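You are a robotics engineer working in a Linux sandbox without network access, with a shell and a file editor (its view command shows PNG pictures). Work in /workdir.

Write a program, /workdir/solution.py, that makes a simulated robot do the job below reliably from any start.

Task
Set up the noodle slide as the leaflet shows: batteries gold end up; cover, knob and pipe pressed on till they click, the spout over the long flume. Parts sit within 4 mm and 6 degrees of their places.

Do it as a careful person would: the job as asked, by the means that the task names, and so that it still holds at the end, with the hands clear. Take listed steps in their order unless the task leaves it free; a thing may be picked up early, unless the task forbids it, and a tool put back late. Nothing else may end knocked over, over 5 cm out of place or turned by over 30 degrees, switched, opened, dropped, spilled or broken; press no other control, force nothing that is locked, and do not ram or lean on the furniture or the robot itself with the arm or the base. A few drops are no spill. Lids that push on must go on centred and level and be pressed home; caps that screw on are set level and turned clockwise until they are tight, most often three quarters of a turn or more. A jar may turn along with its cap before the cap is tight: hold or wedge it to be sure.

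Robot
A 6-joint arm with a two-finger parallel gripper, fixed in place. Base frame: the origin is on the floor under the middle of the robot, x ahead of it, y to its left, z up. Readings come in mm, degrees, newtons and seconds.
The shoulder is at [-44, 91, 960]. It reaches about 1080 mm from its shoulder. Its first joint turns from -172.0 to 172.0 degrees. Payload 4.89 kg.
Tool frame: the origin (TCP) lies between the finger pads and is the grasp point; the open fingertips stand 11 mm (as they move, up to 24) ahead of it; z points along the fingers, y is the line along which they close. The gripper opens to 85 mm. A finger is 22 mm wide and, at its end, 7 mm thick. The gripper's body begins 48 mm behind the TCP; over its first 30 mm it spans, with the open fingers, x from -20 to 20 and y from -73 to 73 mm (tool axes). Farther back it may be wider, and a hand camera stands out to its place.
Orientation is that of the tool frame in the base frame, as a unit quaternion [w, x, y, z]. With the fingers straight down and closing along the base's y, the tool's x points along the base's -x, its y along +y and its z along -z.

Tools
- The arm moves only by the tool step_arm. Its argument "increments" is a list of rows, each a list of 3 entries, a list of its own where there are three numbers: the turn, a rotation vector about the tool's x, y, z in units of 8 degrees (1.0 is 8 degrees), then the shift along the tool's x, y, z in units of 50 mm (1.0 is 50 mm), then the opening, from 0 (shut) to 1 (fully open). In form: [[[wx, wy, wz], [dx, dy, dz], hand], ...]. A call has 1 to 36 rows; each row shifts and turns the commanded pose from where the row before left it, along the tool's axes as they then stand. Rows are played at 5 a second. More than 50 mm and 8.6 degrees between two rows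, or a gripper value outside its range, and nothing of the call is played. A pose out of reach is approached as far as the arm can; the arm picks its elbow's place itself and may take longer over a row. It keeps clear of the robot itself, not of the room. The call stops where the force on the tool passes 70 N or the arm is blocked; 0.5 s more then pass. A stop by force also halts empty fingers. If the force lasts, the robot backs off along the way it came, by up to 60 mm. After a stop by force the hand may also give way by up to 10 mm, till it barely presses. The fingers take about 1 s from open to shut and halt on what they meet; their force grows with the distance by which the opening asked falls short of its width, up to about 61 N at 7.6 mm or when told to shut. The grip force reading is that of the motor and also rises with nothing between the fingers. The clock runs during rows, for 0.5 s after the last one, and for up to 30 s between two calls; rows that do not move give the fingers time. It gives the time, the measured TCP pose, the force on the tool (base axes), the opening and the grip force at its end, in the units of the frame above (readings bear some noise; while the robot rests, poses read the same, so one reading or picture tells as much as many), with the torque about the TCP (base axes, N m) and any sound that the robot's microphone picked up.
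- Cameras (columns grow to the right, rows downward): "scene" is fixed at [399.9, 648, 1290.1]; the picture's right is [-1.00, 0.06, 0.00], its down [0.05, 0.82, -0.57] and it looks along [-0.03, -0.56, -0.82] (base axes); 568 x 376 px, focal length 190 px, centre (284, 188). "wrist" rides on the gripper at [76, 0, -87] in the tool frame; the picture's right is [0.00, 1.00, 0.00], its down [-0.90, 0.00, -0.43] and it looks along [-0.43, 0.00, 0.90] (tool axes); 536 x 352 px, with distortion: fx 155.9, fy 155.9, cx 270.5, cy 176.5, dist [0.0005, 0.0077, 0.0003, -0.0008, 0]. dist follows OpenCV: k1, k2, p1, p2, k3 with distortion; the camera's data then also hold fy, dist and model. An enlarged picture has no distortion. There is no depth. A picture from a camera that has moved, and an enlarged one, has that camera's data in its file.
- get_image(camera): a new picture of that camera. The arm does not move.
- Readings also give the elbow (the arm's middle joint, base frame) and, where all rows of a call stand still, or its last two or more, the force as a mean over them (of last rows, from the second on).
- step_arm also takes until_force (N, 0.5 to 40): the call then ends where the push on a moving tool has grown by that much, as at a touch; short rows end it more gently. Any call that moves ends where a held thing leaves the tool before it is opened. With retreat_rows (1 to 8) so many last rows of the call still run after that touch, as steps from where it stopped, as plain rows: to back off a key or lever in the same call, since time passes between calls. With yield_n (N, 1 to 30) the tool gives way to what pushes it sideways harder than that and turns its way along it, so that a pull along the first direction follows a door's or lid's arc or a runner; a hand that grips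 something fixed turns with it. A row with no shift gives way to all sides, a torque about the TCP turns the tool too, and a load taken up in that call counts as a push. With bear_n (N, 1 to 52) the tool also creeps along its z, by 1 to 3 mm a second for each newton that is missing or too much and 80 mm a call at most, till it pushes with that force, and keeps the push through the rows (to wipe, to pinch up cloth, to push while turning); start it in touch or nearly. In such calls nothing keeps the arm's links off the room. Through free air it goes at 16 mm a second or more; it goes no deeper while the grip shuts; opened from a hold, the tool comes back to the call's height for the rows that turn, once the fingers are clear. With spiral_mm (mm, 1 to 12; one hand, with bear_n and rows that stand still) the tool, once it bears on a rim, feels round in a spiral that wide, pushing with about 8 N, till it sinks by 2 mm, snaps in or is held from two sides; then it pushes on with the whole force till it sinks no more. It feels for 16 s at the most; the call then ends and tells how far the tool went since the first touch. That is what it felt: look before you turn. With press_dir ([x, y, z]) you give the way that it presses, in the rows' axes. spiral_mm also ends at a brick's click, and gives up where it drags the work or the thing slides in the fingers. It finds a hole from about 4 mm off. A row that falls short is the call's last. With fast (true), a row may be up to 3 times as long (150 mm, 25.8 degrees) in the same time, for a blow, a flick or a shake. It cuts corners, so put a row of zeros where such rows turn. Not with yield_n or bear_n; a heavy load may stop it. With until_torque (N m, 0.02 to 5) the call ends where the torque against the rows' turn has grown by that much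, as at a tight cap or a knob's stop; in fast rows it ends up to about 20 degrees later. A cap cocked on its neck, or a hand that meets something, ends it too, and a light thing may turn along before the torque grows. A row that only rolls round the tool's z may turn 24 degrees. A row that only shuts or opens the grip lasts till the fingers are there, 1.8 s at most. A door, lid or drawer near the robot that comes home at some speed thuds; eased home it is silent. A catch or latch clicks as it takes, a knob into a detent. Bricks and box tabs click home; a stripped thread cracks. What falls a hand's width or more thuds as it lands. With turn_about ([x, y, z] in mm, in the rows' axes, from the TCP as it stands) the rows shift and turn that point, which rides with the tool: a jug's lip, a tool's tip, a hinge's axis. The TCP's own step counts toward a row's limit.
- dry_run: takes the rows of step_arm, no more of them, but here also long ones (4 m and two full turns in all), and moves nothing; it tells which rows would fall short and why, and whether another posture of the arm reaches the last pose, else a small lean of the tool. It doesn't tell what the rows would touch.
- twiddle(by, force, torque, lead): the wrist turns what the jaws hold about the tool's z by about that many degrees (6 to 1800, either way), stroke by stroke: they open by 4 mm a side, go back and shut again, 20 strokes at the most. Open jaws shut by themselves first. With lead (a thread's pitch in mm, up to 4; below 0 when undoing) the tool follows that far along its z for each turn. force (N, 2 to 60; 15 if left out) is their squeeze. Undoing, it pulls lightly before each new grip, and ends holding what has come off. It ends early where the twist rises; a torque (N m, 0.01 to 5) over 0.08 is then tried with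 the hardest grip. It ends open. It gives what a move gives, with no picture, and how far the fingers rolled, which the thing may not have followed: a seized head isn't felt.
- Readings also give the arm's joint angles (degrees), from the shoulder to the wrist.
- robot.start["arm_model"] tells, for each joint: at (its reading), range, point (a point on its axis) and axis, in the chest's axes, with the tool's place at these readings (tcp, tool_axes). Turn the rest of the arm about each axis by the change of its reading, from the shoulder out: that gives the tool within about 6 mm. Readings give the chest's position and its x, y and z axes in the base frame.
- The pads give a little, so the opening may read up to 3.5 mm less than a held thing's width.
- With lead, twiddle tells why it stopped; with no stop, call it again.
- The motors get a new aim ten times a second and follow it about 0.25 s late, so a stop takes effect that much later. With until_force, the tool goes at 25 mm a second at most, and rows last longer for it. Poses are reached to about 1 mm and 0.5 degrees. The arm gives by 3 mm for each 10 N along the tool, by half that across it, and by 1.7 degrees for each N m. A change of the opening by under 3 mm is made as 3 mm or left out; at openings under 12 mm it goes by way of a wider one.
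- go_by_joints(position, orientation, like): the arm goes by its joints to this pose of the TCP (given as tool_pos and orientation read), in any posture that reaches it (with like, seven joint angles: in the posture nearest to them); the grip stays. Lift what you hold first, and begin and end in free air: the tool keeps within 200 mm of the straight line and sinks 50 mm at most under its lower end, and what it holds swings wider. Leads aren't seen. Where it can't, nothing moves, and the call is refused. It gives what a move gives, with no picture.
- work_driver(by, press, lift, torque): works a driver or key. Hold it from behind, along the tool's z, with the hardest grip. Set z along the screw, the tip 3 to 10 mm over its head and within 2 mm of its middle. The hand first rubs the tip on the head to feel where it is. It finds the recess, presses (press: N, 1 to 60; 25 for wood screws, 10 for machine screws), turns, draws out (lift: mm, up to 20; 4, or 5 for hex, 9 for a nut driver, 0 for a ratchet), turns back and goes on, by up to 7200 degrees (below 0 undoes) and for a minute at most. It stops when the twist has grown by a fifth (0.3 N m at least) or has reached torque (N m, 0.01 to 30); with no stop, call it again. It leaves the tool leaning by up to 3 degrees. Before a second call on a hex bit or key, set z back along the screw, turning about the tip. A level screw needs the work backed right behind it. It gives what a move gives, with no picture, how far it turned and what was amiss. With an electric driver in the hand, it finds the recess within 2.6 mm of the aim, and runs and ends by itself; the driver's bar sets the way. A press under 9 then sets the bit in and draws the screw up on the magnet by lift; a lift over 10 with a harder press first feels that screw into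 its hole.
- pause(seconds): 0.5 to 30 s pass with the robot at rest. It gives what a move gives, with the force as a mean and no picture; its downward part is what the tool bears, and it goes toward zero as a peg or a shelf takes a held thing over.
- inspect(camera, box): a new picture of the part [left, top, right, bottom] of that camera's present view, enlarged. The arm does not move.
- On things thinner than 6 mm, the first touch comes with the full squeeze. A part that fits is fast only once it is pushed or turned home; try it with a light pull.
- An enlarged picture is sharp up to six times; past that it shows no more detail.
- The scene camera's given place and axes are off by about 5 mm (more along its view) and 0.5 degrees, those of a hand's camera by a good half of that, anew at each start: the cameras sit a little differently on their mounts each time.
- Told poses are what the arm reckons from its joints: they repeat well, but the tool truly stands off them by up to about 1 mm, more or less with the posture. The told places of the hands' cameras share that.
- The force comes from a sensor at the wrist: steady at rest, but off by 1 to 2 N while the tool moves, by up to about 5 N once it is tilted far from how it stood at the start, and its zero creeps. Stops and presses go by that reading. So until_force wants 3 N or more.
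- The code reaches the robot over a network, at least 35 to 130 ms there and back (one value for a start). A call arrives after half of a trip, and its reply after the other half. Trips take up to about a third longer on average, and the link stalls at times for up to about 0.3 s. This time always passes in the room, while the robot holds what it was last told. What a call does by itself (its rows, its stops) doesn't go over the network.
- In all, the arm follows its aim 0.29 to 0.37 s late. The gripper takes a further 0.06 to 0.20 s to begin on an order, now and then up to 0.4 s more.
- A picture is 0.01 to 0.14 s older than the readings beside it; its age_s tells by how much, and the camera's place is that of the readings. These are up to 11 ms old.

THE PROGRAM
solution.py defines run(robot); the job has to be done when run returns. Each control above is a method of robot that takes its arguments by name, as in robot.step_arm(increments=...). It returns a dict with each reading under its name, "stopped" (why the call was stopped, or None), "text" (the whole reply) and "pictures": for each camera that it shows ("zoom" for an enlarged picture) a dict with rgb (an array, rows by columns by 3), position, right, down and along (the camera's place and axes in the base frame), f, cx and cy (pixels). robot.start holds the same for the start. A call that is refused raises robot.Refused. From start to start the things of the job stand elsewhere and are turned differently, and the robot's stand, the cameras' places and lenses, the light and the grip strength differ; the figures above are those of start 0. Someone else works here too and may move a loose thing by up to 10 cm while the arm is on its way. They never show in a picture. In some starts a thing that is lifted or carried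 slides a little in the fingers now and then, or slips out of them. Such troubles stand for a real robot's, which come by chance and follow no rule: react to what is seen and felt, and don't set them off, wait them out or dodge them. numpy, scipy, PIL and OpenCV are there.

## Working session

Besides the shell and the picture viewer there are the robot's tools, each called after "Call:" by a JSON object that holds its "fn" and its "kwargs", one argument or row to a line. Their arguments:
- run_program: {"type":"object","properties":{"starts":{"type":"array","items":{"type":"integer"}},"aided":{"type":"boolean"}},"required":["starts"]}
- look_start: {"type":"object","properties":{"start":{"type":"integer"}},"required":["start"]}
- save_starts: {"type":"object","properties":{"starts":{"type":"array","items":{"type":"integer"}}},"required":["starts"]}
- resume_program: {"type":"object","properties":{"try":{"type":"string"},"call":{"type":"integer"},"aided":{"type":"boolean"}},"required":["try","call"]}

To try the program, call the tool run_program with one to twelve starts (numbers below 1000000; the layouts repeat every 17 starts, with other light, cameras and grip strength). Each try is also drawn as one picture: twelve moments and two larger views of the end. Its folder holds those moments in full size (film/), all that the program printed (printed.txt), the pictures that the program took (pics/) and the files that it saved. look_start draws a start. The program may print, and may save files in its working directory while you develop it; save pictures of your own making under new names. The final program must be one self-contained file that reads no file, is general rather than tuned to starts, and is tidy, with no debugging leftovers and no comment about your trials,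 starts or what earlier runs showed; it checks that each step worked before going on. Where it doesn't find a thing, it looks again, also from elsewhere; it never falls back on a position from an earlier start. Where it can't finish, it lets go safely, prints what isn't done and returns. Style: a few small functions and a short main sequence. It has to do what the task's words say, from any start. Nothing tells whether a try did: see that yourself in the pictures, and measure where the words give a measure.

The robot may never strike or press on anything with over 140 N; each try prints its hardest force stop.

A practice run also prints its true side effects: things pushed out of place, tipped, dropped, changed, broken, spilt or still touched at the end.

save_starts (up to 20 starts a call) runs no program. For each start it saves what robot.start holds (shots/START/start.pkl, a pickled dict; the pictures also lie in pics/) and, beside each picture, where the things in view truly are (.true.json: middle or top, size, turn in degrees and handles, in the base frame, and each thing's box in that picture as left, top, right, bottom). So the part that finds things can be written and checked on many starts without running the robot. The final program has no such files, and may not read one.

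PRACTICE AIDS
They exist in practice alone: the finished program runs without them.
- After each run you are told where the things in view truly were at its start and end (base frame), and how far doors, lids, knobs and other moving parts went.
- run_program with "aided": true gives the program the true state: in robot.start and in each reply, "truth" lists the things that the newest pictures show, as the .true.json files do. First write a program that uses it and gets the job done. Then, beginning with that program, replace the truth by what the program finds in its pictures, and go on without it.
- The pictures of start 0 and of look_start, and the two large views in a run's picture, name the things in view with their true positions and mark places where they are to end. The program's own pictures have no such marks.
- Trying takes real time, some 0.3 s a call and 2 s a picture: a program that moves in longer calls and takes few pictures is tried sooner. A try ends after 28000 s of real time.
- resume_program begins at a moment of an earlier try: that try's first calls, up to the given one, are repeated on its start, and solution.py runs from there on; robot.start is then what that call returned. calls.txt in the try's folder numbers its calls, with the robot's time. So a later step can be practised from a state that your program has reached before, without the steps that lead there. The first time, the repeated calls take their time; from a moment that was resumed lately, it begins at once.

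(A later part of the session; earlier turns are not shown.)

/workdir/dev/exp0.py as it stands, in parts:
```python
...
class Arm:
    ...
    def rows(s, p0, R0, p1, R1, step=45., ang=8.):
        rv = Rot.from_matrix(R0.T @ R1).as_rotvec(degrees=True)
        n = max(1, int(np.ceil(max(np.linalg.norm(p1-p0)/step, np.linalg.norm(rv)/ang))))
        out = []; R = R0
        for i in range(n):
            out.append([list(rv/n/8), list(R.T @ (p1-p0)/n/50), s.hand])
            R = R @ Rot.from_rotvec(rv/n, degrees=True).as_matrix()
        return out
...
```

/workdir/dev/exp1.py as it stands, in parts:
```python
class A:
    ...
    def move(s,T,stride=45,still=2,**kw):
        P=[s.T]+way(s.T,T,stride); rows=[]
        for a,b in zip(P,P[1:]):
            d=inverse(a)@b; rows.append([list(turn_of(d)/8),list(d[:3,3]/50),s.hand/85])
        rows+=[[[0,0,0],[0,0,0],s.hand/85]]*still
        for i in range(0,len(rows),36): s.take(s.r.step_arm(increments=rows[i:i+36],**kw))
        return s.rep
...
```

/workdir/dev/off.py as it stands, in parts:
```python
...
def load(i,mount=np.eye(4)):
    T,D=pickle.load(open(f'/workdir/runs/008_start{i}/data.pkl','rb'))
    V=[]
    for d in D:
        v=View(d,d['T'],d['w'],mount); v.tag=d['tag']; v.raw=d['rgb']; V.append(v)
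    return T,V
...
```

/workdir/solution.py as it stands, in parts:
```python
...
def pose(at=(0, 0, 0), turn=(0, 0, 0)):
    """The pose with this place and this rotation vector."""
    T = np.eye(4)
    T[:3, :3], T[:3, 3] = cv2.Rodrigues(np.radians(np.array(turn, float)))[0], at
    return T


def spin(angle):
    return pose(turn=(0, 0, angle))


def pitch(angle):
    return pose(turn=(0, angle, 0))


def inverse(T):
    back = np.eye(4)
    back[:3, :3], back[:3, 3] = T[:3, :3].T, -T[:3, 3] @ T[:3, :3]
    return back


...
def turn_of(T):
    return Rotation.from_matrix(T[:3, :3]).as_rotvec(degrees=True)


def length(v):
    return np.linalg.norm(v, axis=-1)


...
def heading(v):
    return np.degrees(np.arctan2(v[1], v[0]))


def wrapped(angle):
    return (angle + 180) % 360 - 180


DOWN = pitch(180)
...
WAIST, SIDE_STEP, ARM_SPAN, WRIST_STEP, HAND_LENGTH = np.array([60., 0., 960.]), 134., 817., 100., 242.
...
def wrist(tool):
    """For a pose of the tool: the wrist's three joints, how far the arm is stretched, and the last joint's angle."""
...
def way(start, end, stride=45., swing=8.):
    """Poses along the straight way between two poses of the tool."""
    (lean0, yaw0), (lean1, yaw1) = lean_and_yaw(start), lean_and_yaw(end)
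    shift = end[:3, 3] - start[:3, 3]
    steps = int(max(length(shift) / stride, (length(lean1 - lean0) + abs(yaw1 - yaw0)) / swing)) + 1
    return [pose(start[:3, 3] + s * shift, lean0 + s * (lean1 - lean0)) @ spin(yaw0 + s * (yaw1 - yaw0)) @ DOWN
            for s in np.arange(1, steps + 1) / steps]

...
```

View /workdir/v.png

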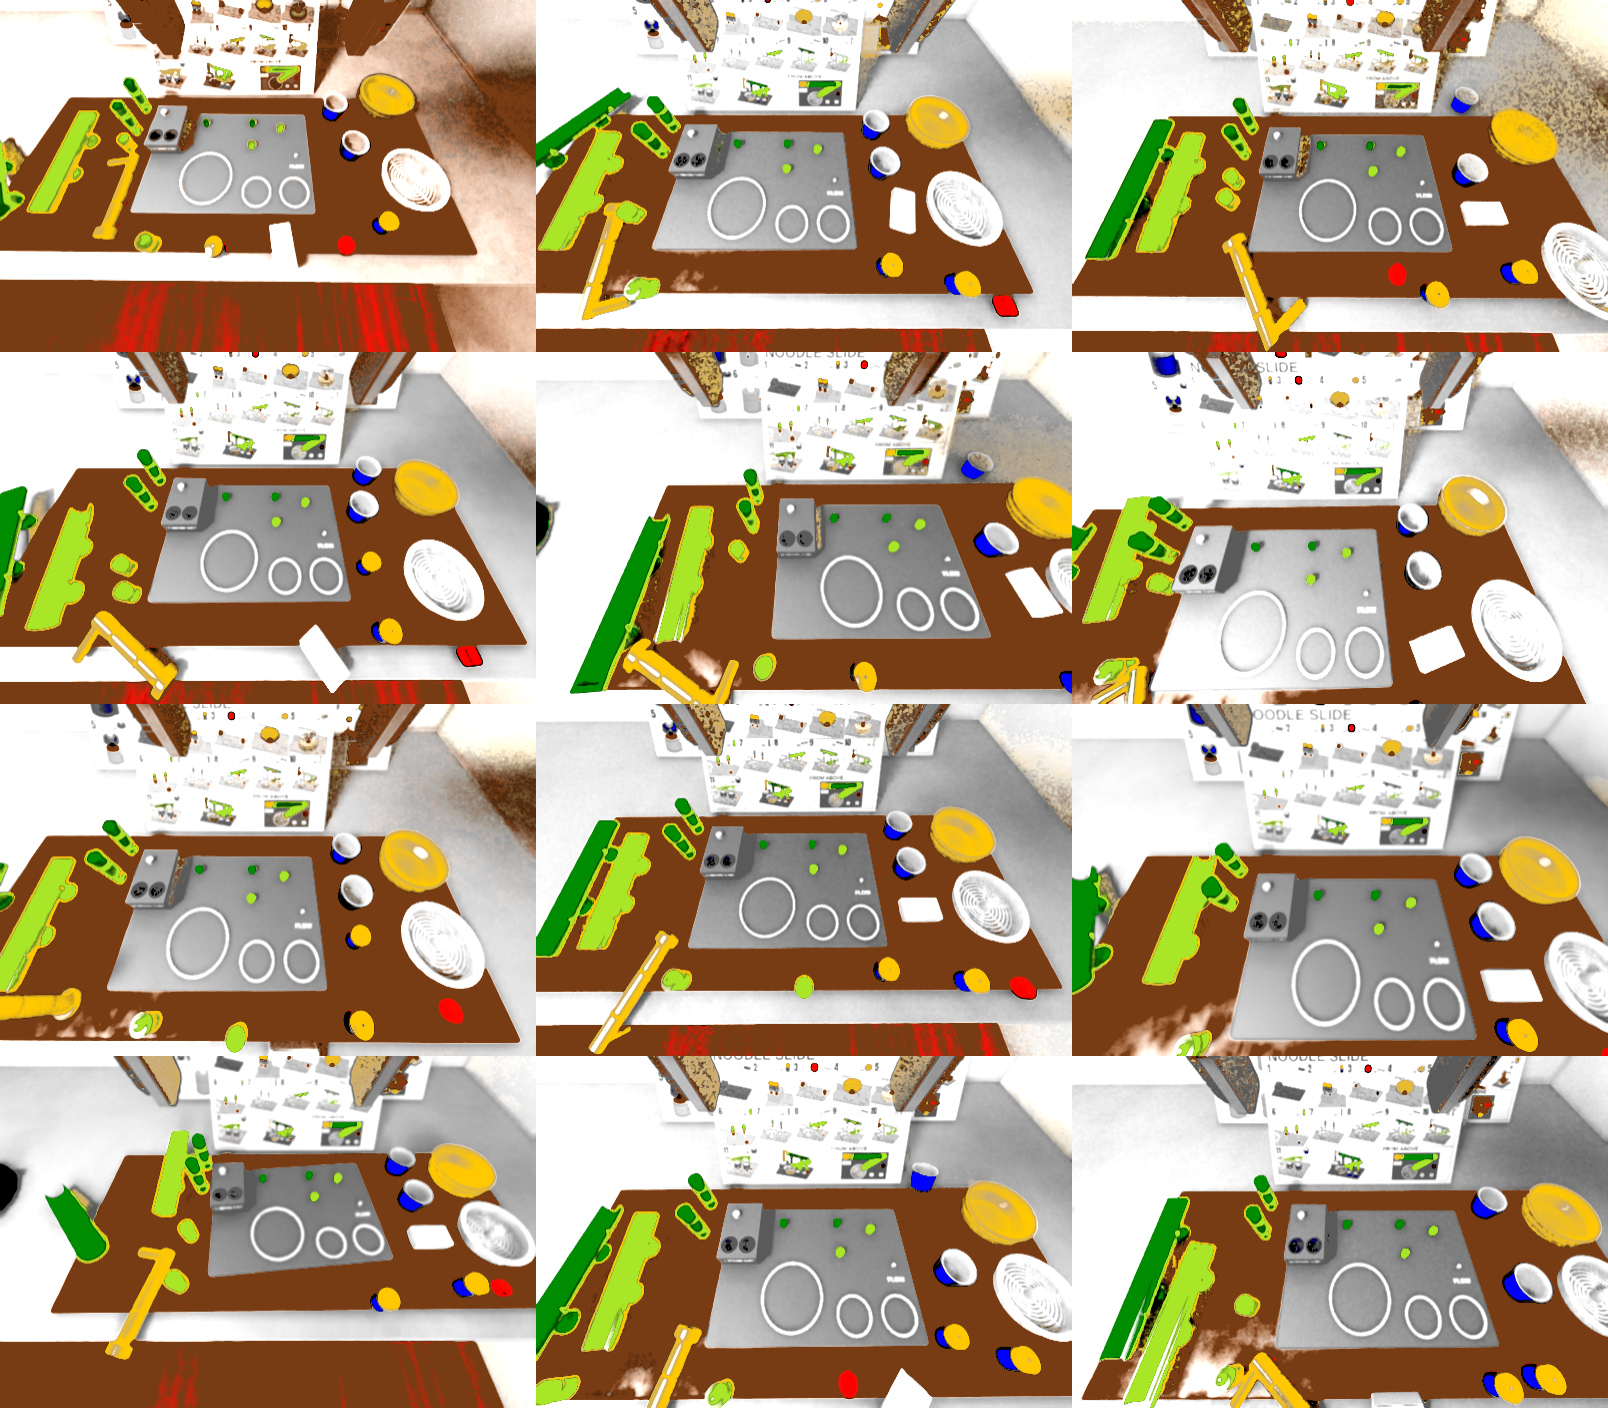

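View /workdir/v2.png

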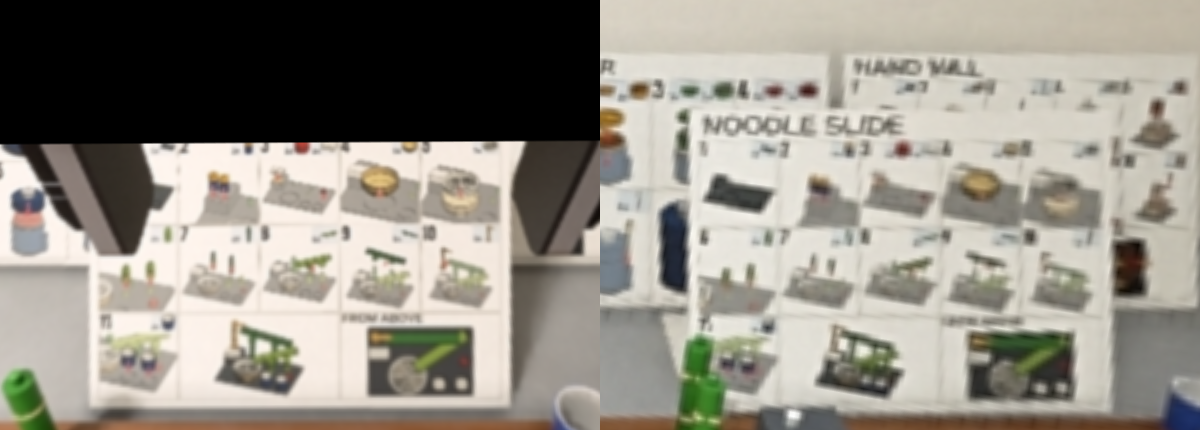

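```bash
cd /workdir; grep -H err runs/008_start*/printed.txt | cut -c1-260; python3 -c "
import pickle;s=pickle.load(open('shots/7/start.pkl','rb'));print(s['arm_model']);print(s['text'])
for i in range(17):
  s=pickle.load(open(f'shots/{i}/start.pkl','rb'));print(i,s['tool_pos'],s['orientation'],s['joint angles'],s['gripper_width'])"; awk '/==/{s=$2} /pipe|knob|cover|battery/{print s,$0}' layouts.txt | awk '{split($4,a,"[][,]"); if (a[2]<440) print}'
```

```text
runs/008_start10/printed.txt:err [-10.  -31.    3.5] [-1.1  0.2 -3.2] None (np.float64(273.56089546976864), np.float64(38.71043271650357)) [33.8, -22.9, 0.0, 144.4, 140.1, 100.5, 28.2]
runs/008_start10/printed.txt:err [ 2.5 -0.2  6.6] [-0.1  0.1 -0.1] None (np.float64(256.9417570413871), np.float64(28.267069756265037)) [33.7, -23.0, 0.0, 144.4, 140.1, 100.4, 28.0]
runs/008_start7/printed.txt:err [-0.3 42.2 -0.1] [0.  0.2 0. ] None (np.float64(328.72172966343766), np.float64(29.18517497645636)) [40.4, -18.8, 0.0, 128.5, 137.1, 111.4, 35.0]
runs/008_start9/printed.txt:err [ 1.7  0.  -3.9] [-0.2 -0.1 -0.4] None (np.float64(456.2715321735833), np.float64(40.52527846761371)) [47.0, 15.5, 0.0, 112.5, 144.2, 104.3, 40.3]
{'at': [-11.83, 6.71, 0.0, 105.7, 112.45, 89.9, -11.8], 'range': [[-170.0, 170.0], [-95.0, 112.0], [0.0, 0.0], [2.0, 164.0], [-66.0, 273.0], [-170.0, 170.0], [-175.0, 175.0]], 'point': [[60.0, 0.0, 0.0], [88.3, 135.1, 0.0], [88.3, 135.1, 0.0], [110.0, -3.3, 422.1], [464.7, -77.6, 272.6], [490.8, 46.7, 272.6], [588.7, 26.3, 172.7]], 'axis': [[0.0, 0.0, 1.0], [0.205, 0.9788, 0.0], [0.0, 0.0, 0.0], [0.205, 0.9788, 0.0], [-0.205, -0.9788, 0.0], [-0.9788, 0.205, -0.0007], [0.0011, 0.0016, -1.0]], 'slides': [False, False, False, False, False, False, False], 'tcp': [588.9, 26.5, 30.7], 'tool_axes': [[-1.0, 0.0005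, -0.0011], [0.0005, 1.0, 0.0016], [0.0011, 0.0016, -1.0]]}
t: 0.0
tool_pos: [589.0, 26.6, 990.8]
orientation: [0.001, 0.0, 1.0, 0.001]
force: [0.0, 0.0, 0.0]
torque: [0.0, 0.0, 0.0]
gripper_width: 85.0
grip_force: 0.1
joint angles: [-11.8, 6.7, 0.0, 105.7, 112.5, 89.9, -11.8]
elbow: [110.0, -2.8, 1382.0]
chest position: [-0.1, -0.2, 960.0]
chest axes: [[1.0, 0.0004, 0.0], [-0.0004, 1.0, 0.0], [0.0, 0.0, 1.0]]
0 [320.0, 498.8, 1092.9] [0.0, -0.001, 1.0, 0.001] [48.7, 7.7, 0.0, 89.0, 96.8, 90.0, 48.6] 85.1
1 [372.7, 444.9, 1007.0] [0.0, 0.0, 1.0, 0.0] [40.6, 7.8, 0.0, 101.8, 109.7, 90.0, 40.6] 85.1
2 [453.1, 250.6, 1079.4] [0.0, -0.001, 1.0, 0.0] [15.8, -5.5, 0.0, 104.6, 99.1, 90.0, 15.7] 85.3
3 [433.7, 258.7, 1079.3] [0.001, 0.001, 1.0, 0.0] [17.5, -7.2, 0.0, 106.1, 98.9, 90.0, 17.7] 85.2
4 [445.4, -48.8, 1045.5] [0.0, -0.001, 1.0, -0.001] [-27.4, -16.3, 0.0, 118.2, 101.9, 90.0, -27.5] 85.2
5 [445.5, 223.8, 1057.5] [0.0, 0.0, 1.0, 0.0] [12.7, -7.9, 0.0, 109.9, 102.0, 90.0, 12.7] 85.1
6 [399.3, 299.7, 1008.4] [-0.001, -0.001, 1.0, 0.0] [24.2, -4.9, 0.0, 114.7, 109.8, 90.0, 24.2] 85.2
7 [589.0, 26.6, 990.8] [0.001, 0.0, 1.0, 0.001] [-11.8, 6.7, 0.0, 105.7, 112.5, 89.9, -11.8] 85.0
8 [362.6, 257.2, 1092.3] [0.001, 0.0, 1.0, 0.0] [20.7, -16.0, 0.0, 111.0, 95.1, 90.0, 20.7] 85.3
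9 [530.5, -60.6, 1009.6] [0.0, -0.001, 1.0, 0.0] [-23.8, -1.8, 0.0, 111.6, 109.8, 90.0, -23.9] 85.3
10 [560.2, 24.7, 1064.1] [0.001, 0.0, 1.0, 0.0] [-12.7, -0.3, 0.0, 101.9, 101.7, 90.0, -12.7] 85.1
11 [547.0, 120.5, 1054.5] [0.0, -0.001, 1.0, 0.0] [-1.6, 0.2, 0.0, 102.8, 103.0, 90.0, -1.7] 85.3
12 [542.9, -205.9, 1045.7] [0.0, -0.001, 1.0, 0.0] [-37.9, 3.7, 0.0, 100.5, 104.2, 90.0, -37.9] 85.2
13 [543.0, 95.0, 1061.0] [0.0, 0.0, 1.0, 0.0] [-4.7, -1.3, 0.0, 103.3, 102.1, 90.0, -4.7] 85.3
14 [463.1, -12.7, 1016.5] [0.001, -0.002, 1.0, -0.001] [-21.2, -12.9, 0.0, 120.1, 107.4, 90.1, -21.4] 85.1
15 [560.9, -46.0, 1001.2] [0.0, 0.0, 1.0, 0.0] [-20.7, 2.6, 0.0, 108.6, 111.2, 90.0, -20.7] 85.3
16 [605.5, -123.2, 1034.7] [0.0, -0.001, 1.0, 0.0] [-26.6, 8.8, 0.0, 96.6, 105.3, 90.0, -26.7] 85.2
3     flow knob [377.0, -134.0, 751.0] [26.0, 26.0, 18.0] -152.0 0 [742.0, 760.0] 
3     pump battery [383.0, 32.0, 767.0] [26.0, 26.0, 50.0] 62.0 0 [742.0, 792.0] 
3     pump battery [407.0, -29.0, 767.0] [26.0, 26.0, 50.0] -90.0 0 [742.0, 792.0] 
3     spout pipe [362.0, 195.0, 751.0] [71.0, 36.0, 150.0] 155.0 90 [730.0, 773.0] 
4     spout pipe [418.0, 337.0, 751.0] [71.0, 36.0, 150.0] -2.0 92 [717.0, 785.0] 
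6     flow knob [435.0, -257.0, 751.0] [26.0, 26.0, 18.0] 93.0 0 [742.0, 760.0] 
6     pump battery [426.0, -165.0, 767.0] [26.0, 26.0, 50.0] 84.0 0 [742.0, 792.0] 
6     pump battery [437.0, 139.0, 767.0] [26.0, 26.0, 50.0] -48.0 0 [742.0, 792.0] 
7     flow knob [374.0, 173.0, 751.0] [26.0, 26.0, 18.0] 52.0 0 [742.0, 760.0] 
7     pump battery [382.0, 4.0, 767.0] [26.0, 26.0, 50.0] -52.0 0 [742.0, 792.0] 
7     pump battery [396.0, 118.0, 767.0] [26.0, 26.0, 50.0] -1.0 0 [742.0, 792.0] 
7     spout pipe [366.0, 503.0, 752.0] [71.0, 36.0, 150.0] 112.0 90 [731.0, 772.0] 
8     battery cover [401.0, 187.0, 749.0] [66.0, 36.0, 26.0] -89.0 22 [730.0, 768.0] 
10     flow knob [403.0, -150.0, 751.0] [26.0, 26.0, 18.0] -90.0 0 [742.0, 760.0] 
10     pump battery [387.0, 29.0, 767.0] [26.0, 26.0, 50.0] 104.0 0 [742.0, 792.0] 
10     pump battery [433.0, -17.0, 767.0] [26.0, 26.0, 50.0] -8.0 0 [742.0, 792.0] 
10     spout pipe [351.0, 295.0, 760.0] [71.0, 36.0, 150.0] -2.0 92 [717.0, 803.0] 
11     flow knob [424.0, -144.0, 751.0] [26.0, 26.0, 18.0] -145.0 0 [742.0, 760.0] 
11     pump battery [428.0, 150.0, 767.0] [26.0, 26.0, 50.0] -87.0 0 [742.0, 792.0] 
11     pump battery [435.0, -90.0, 767.0] [26.0, 26.0, 50.0] -112.0 0 [742.0, 792.0] 
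12     flow knob [379.0, -177.0, 751.0] [26.0, 26.0, 18.0] -5.0 0 [742.0, 760.0] 
12     pump battery [405.0, -74.0, 767.0] [26.0, 26.0, 50.0] -90.0 0 [742.0, 792.0] 
12     pump battery [406.0, -134.0, 767.0] [26.0, 26.0, 50.0] -90.0 0 [742.0, 792.0] 
14     battery cover [413.0, 86.0, 753.0] [66.0, 36.0, 26.0] -41.0 17 [730.0, 777.0] 
14     flow knob [435.0, 159.0, 751.0] [26.0, 26.0, 18.0] -131.0 0 [742.0, 760.0] 
14     spout pipe [429.0, 420.0, 736.0] [71.0, 36.0, 150.0] 48.0 96 [691.0, 782.0] 
15     battery cover [405.0, 145.0, 750.0] [66.0, 36.0, 26.0] -89.0 26 [730.0, 769.0] 
15     flow knob [434.0, -179.0, 751.0] [26.0, 26.0, 18.0] -91.0 0 [742.0, 760.0] 
15     pump battery [435.0, 2.0, 767.0] [26.0, 26.0, 50.0] 76.0 0 [742.0, 792.0] 
15     spout pipe [404.0, 298.0, 750.0] [71.0, 36.0, 150.0] 141.0 86 [720.0, 779.0] 
```

```bash
cd /workdir; sed -n '1,/^def truth/p' dev/exp1.py | sed '$d' > dev/explib.py; cat > dev/exp2.py <<'E'

def rows_to(a,T):
    P=[a.T]+way(a.T,T); rows=[]
    for p,q in zip(P,P[1:]):
        d=inverse(p)@q; rows.append([list(turn_of(d)/8),list(d[:3,3]/50),1])
    return rows[:36]
def run(robot):
    a=A(robot); home=pose((520,150,1080))@DOWN; a.move(home)
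    rng=np.random.default_rng(1); n=0; import time
    while n<150:
        p=np.array([rng.uniform(280,520),rng.uniform(-250,450),rng.uniform(760,1100)]); az=rng.uniform(-180,180); ln=rng.choice([0,15,30,45,60])
        T=pose(p)@spin(az)@pitch(-ln)@spin(rng.uniform(-100,100)-az)@DOWN
        j,st,roll=wrist(T); inb=length(j[:,:2]-WAIST[:2]).min()
        if not(170<inb<330) or abs(roll)>165: continue
        r=robot.dry_run(increments=rows_to(a,T)); n+=1
        if n==1: print(r)
        print(round(inb),round(st),'z',round(j[0,2]),'ln',ln,round(wrapped(az-heading(p-WAIST))),'roll',round(roll),p.round(),r['text'][:230].replace('\n',' | '))
E
cat dev/p1_*.py dev/p2_*.py dev/p3_*.py dev/explib.py dev/exp2.py > solution.py
```

```text
(no output)
```

Call:
{"fn": "run_program", "kwargs": {
  "starts": [3],
  "aided": true
}}

```text
start 3: the program ran to its end; ended at 9 s after 151 calls; force stops 0; side effects: none; picture: runs/010_start3/film.png
truly, at the start (base frame, mm): noodle slide base middle [531.0, 197.0, 776.0], turned -90.0 degrees; pump battery middle [407.0, -29.0, 767.0], turned -90.0 degrees; dipping cup middle [634.0, -24.0, 765.0], turned -97.0 degrees; tall pillar middle [658.0, 419.0, 800.0], turned -90.0 degrees; short pillar middle [465.0, 401.0, 771.0], turned 156.0 degrees; pump battery middle [383.0, 32.0, 767.0], turned 62.0 degrees; dipping cup middle [562.0, -41.0, 765.0], turned -90.0 degrees; tall pillar middle [596.0, 419.0, 800.0], turned -90.0 degrees; short pillar middle [392.0, 115.0, 771.0], turned 34.0 degrees; noodle basin middle [686.0, -160.0, 766.0], turned -163.0 degrees; noodle strainer middle [488.0, -171.0, 760.0], turned -90.0 degrees; short flume middle [517.0, 515.0, 770.0], turned -180.0 degrees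; long flume middle [476.0, 633.0, 769.0], turned -23.0 degrees; battery cover middle [480.0, -44.0, 755.0], turned -90.0 degrees; flow knob middle [377.0, -134.0, 751.0], turned -152.0 degrees; spout pipe middle [362.0, 195.0, 751.0], turned 155.0 degrees
truly, at the end (base frame, mm): noodle slide base middle [531.0, 197.0, 776.0], turned -90.0 degrees; pump battery middle [407.0, -29.0, 767.0], turned -90.0 degrees; dipping cup middle [634.0, -24.0, 765.0], turned -97.0 degrees; tall pillar middle [658.0, 419.0, 800.0], turned -90.0 degrees; short pillar middle [465.0, 401.0, 771.0], turned 156.0 degrees; pump battery middle [383.0, 32.0, 767.0], turned 62.0 degrees; dipping cup middle [562.0, -41.0, 765.0], turned -90.0 degrees; tall pillar middle [596.0, 419.0, 800.0], turned -90.0 degrees; short pillar middle [392.0, 115.0, 771.0], turned 34.0 degrees; noodle basin middle [686.0, -160.0, 766.0], turned -163.0 degrees; noodle strainer middle [488.0, -171.0, 760.0], turned -90.0 degrees; short flume middle [517.0, 515.0, 770.0], turned -180.0 degrees; long flume middle [476.0, 633.0, 769.0], turned -23.0 degrees; battery cover middle [480.0, -44.0, 755.0], turned -90.0 degrees; flow knob middle [377.0, -134.0, 751.0], turned -152.0 degrees; spout pipe middle [362.0, 195.0, 751.0], turned 155.0 degrees
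254 z 1161 ln 60 -38 roll 60 [ 509.   31. 1040.] every row is in reach
244 336 z 1214 ln 15 8 roll -123 [488. -15. 980.] every row is in reach
310 363 z 1217 ln 45 -23 roll -48 [ 435.  411. 1046.] every row is in reach
299 299 z 1010 ln 30 -11 roll -58 [499. 290. 800.] every row is in reach
199 237 z 1081 ln 15 -125 roll -67 [ 287. -175.  847.] every row is in reach
322 375 z 1146 ln 30 -98 roll 61 [ 389. -244.  937.] every row is in reach
280 471 z 1339 ln 0 17 roll 71 [ 430.  161. 1097.] every row is in reach
267 328 z 1177 ln 15 -19 roll 61 [504. -41. 943.] every row is in reach
306 393 z 1219 ln 15 37 roll -90 [477. 227. 986.] every row is in reach
210 333 z 1221 ln 15 -97 roll -130 [ 361. -119.  987.] every row is in reach
244 247 z 1002 ln 15 61 roll 35 [ 418. -166.  768.] every row is in reach
196 379 z 1284 ln 0 -145 roll -87 [ 379.   64. 1042.] every row is in reach
244 320 z 1153 ln 15 -137 roll 50 [ 353. -128.  919.] every row is in reach
188 396 z 1269 ln 30 89 roll -138 [ 335.  -86. 1060.] every row is in reach
200 232 z 1076 ln 0 124 roll -74 [356. 143. 834.] every row is in reach
233 236 z 999 ln 15 64 roll -3 [ 390. -192.  765.] every row is in reach
287 296 z 1048 ln 15 28 roll -8 [308. 391. 814.] every row is in reach
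228 254 z 918 ln 60 -50 roll 133 [337. 317. 797.] every row is in reach
185 197 z 943 ln 45 -54 roll -72 [389. 172. 772.] every row is in reach
221 248 z 1119 ln 30 -35 roll -79 [423. 230. 910.] every row is in reach
208 243 z 1136 ln 30 -27 roll 19 [ 468. -126.  926.] every row is in reach
321 362 z 1152 ln 15 0 roll -61 [512. 218. 918.] every row is in reach
173 179 z 1076 ln 45 -22 roll -60 [ 474. -115.  905.] every row is in reach
310 382 z 1149 ln 30 96 roll 82 [290. 320. 939.] every row is in reach
312 352 z 1130 ln 30 52 roll 37 [282. 443. 920.] every row is in reach
240 428 z 1314 ln 0 -162 roll -112 [ 400. -134. 1072.] every row is in reach
223 309 z 1182 ln 15 -85 roll -50 [ 322. -231.  949.] every row is in reach
322 343 z 1103 ln 15 -33 roll -53 [340. 403. 869.] every row is in reach
325 432 z 1226 ln 30 -113 roll 95 [ 441.   20. 1016.] every row is in reach
314 414 z 1230 ln 0 33 roll -6 [440. 211. 988.] every row is in reach
311 330 z 1069 ln 0 125 roll -4 [361. 310. 827.] every row is in reach
264 313 z 1209 ln 60 -36 roll 24 [ 479.  263. 1088.] every row is in reach
299 319 z 1049 ln 15 115 roll -112 [448.  26. 815.] every row is in reach
200 263 z 1130 ln 0 40 roll -75 [336. 178. 888.] every row is in reach
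```

```bash
cd /workdir; head -1 runs/010_start3/printed.txt | cut -c1-400; grep -v "every row is in reach" runs/010_start3/printed.txt | cut -c1-300; grep -n "step_arm" runs/008_start7/calls.txt | tail -14 | cut -c1-200
```

```text
{'stopped': None, 'text': 'every row is in reach', 'every row is in reach': '', 'truth': [{'name': 'noodle slide base', 'centre': [531.0, 197.0, 776.0], 'size': [340.0, 220.0, 68.0], 'yaw': -90.0, 'tilt': 0, 'foot_top_z': [742.0, 810.0]}, {'name': 'pump battery', 'centre': [407.0, -29.0, 767.0], 'size': [26.0, 26.0, 50.0], 'yaw': -90.0, 'tilt': 0, 'foot_top_z': [742.0, 792.0]}, {'name': 'dipping c
249 253 z 1011 ln 60 -76 roll 42 [366. 199. 890.] would fall short: row 8 (row 8: the arm would meet the robot's body; short by 11.0 mm and 2.0 degrees; no clear posture reaches the last pose from here; it does with the tool turned by [4.0, 12.0, -9.0] degrees about the base axes
24:24 41.4 s step_arm
26:26 43.5 s step_arm
28:28 45.8 s step_arm
30:30 48.1 s step_arm
32:32 50.9 s step_arm
34:34 52.4 s step_arm
35:35 55.4 s step_arm
37:37 56.9 s step_arm
38:38 61.3 s step_arm
40:40 62.8 s step_arm
41:41 67.2 s step_arm
43:43 71.7 s step_arm
45:45 76.4 s step_arm
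47:47 80.9 s step_arm
```

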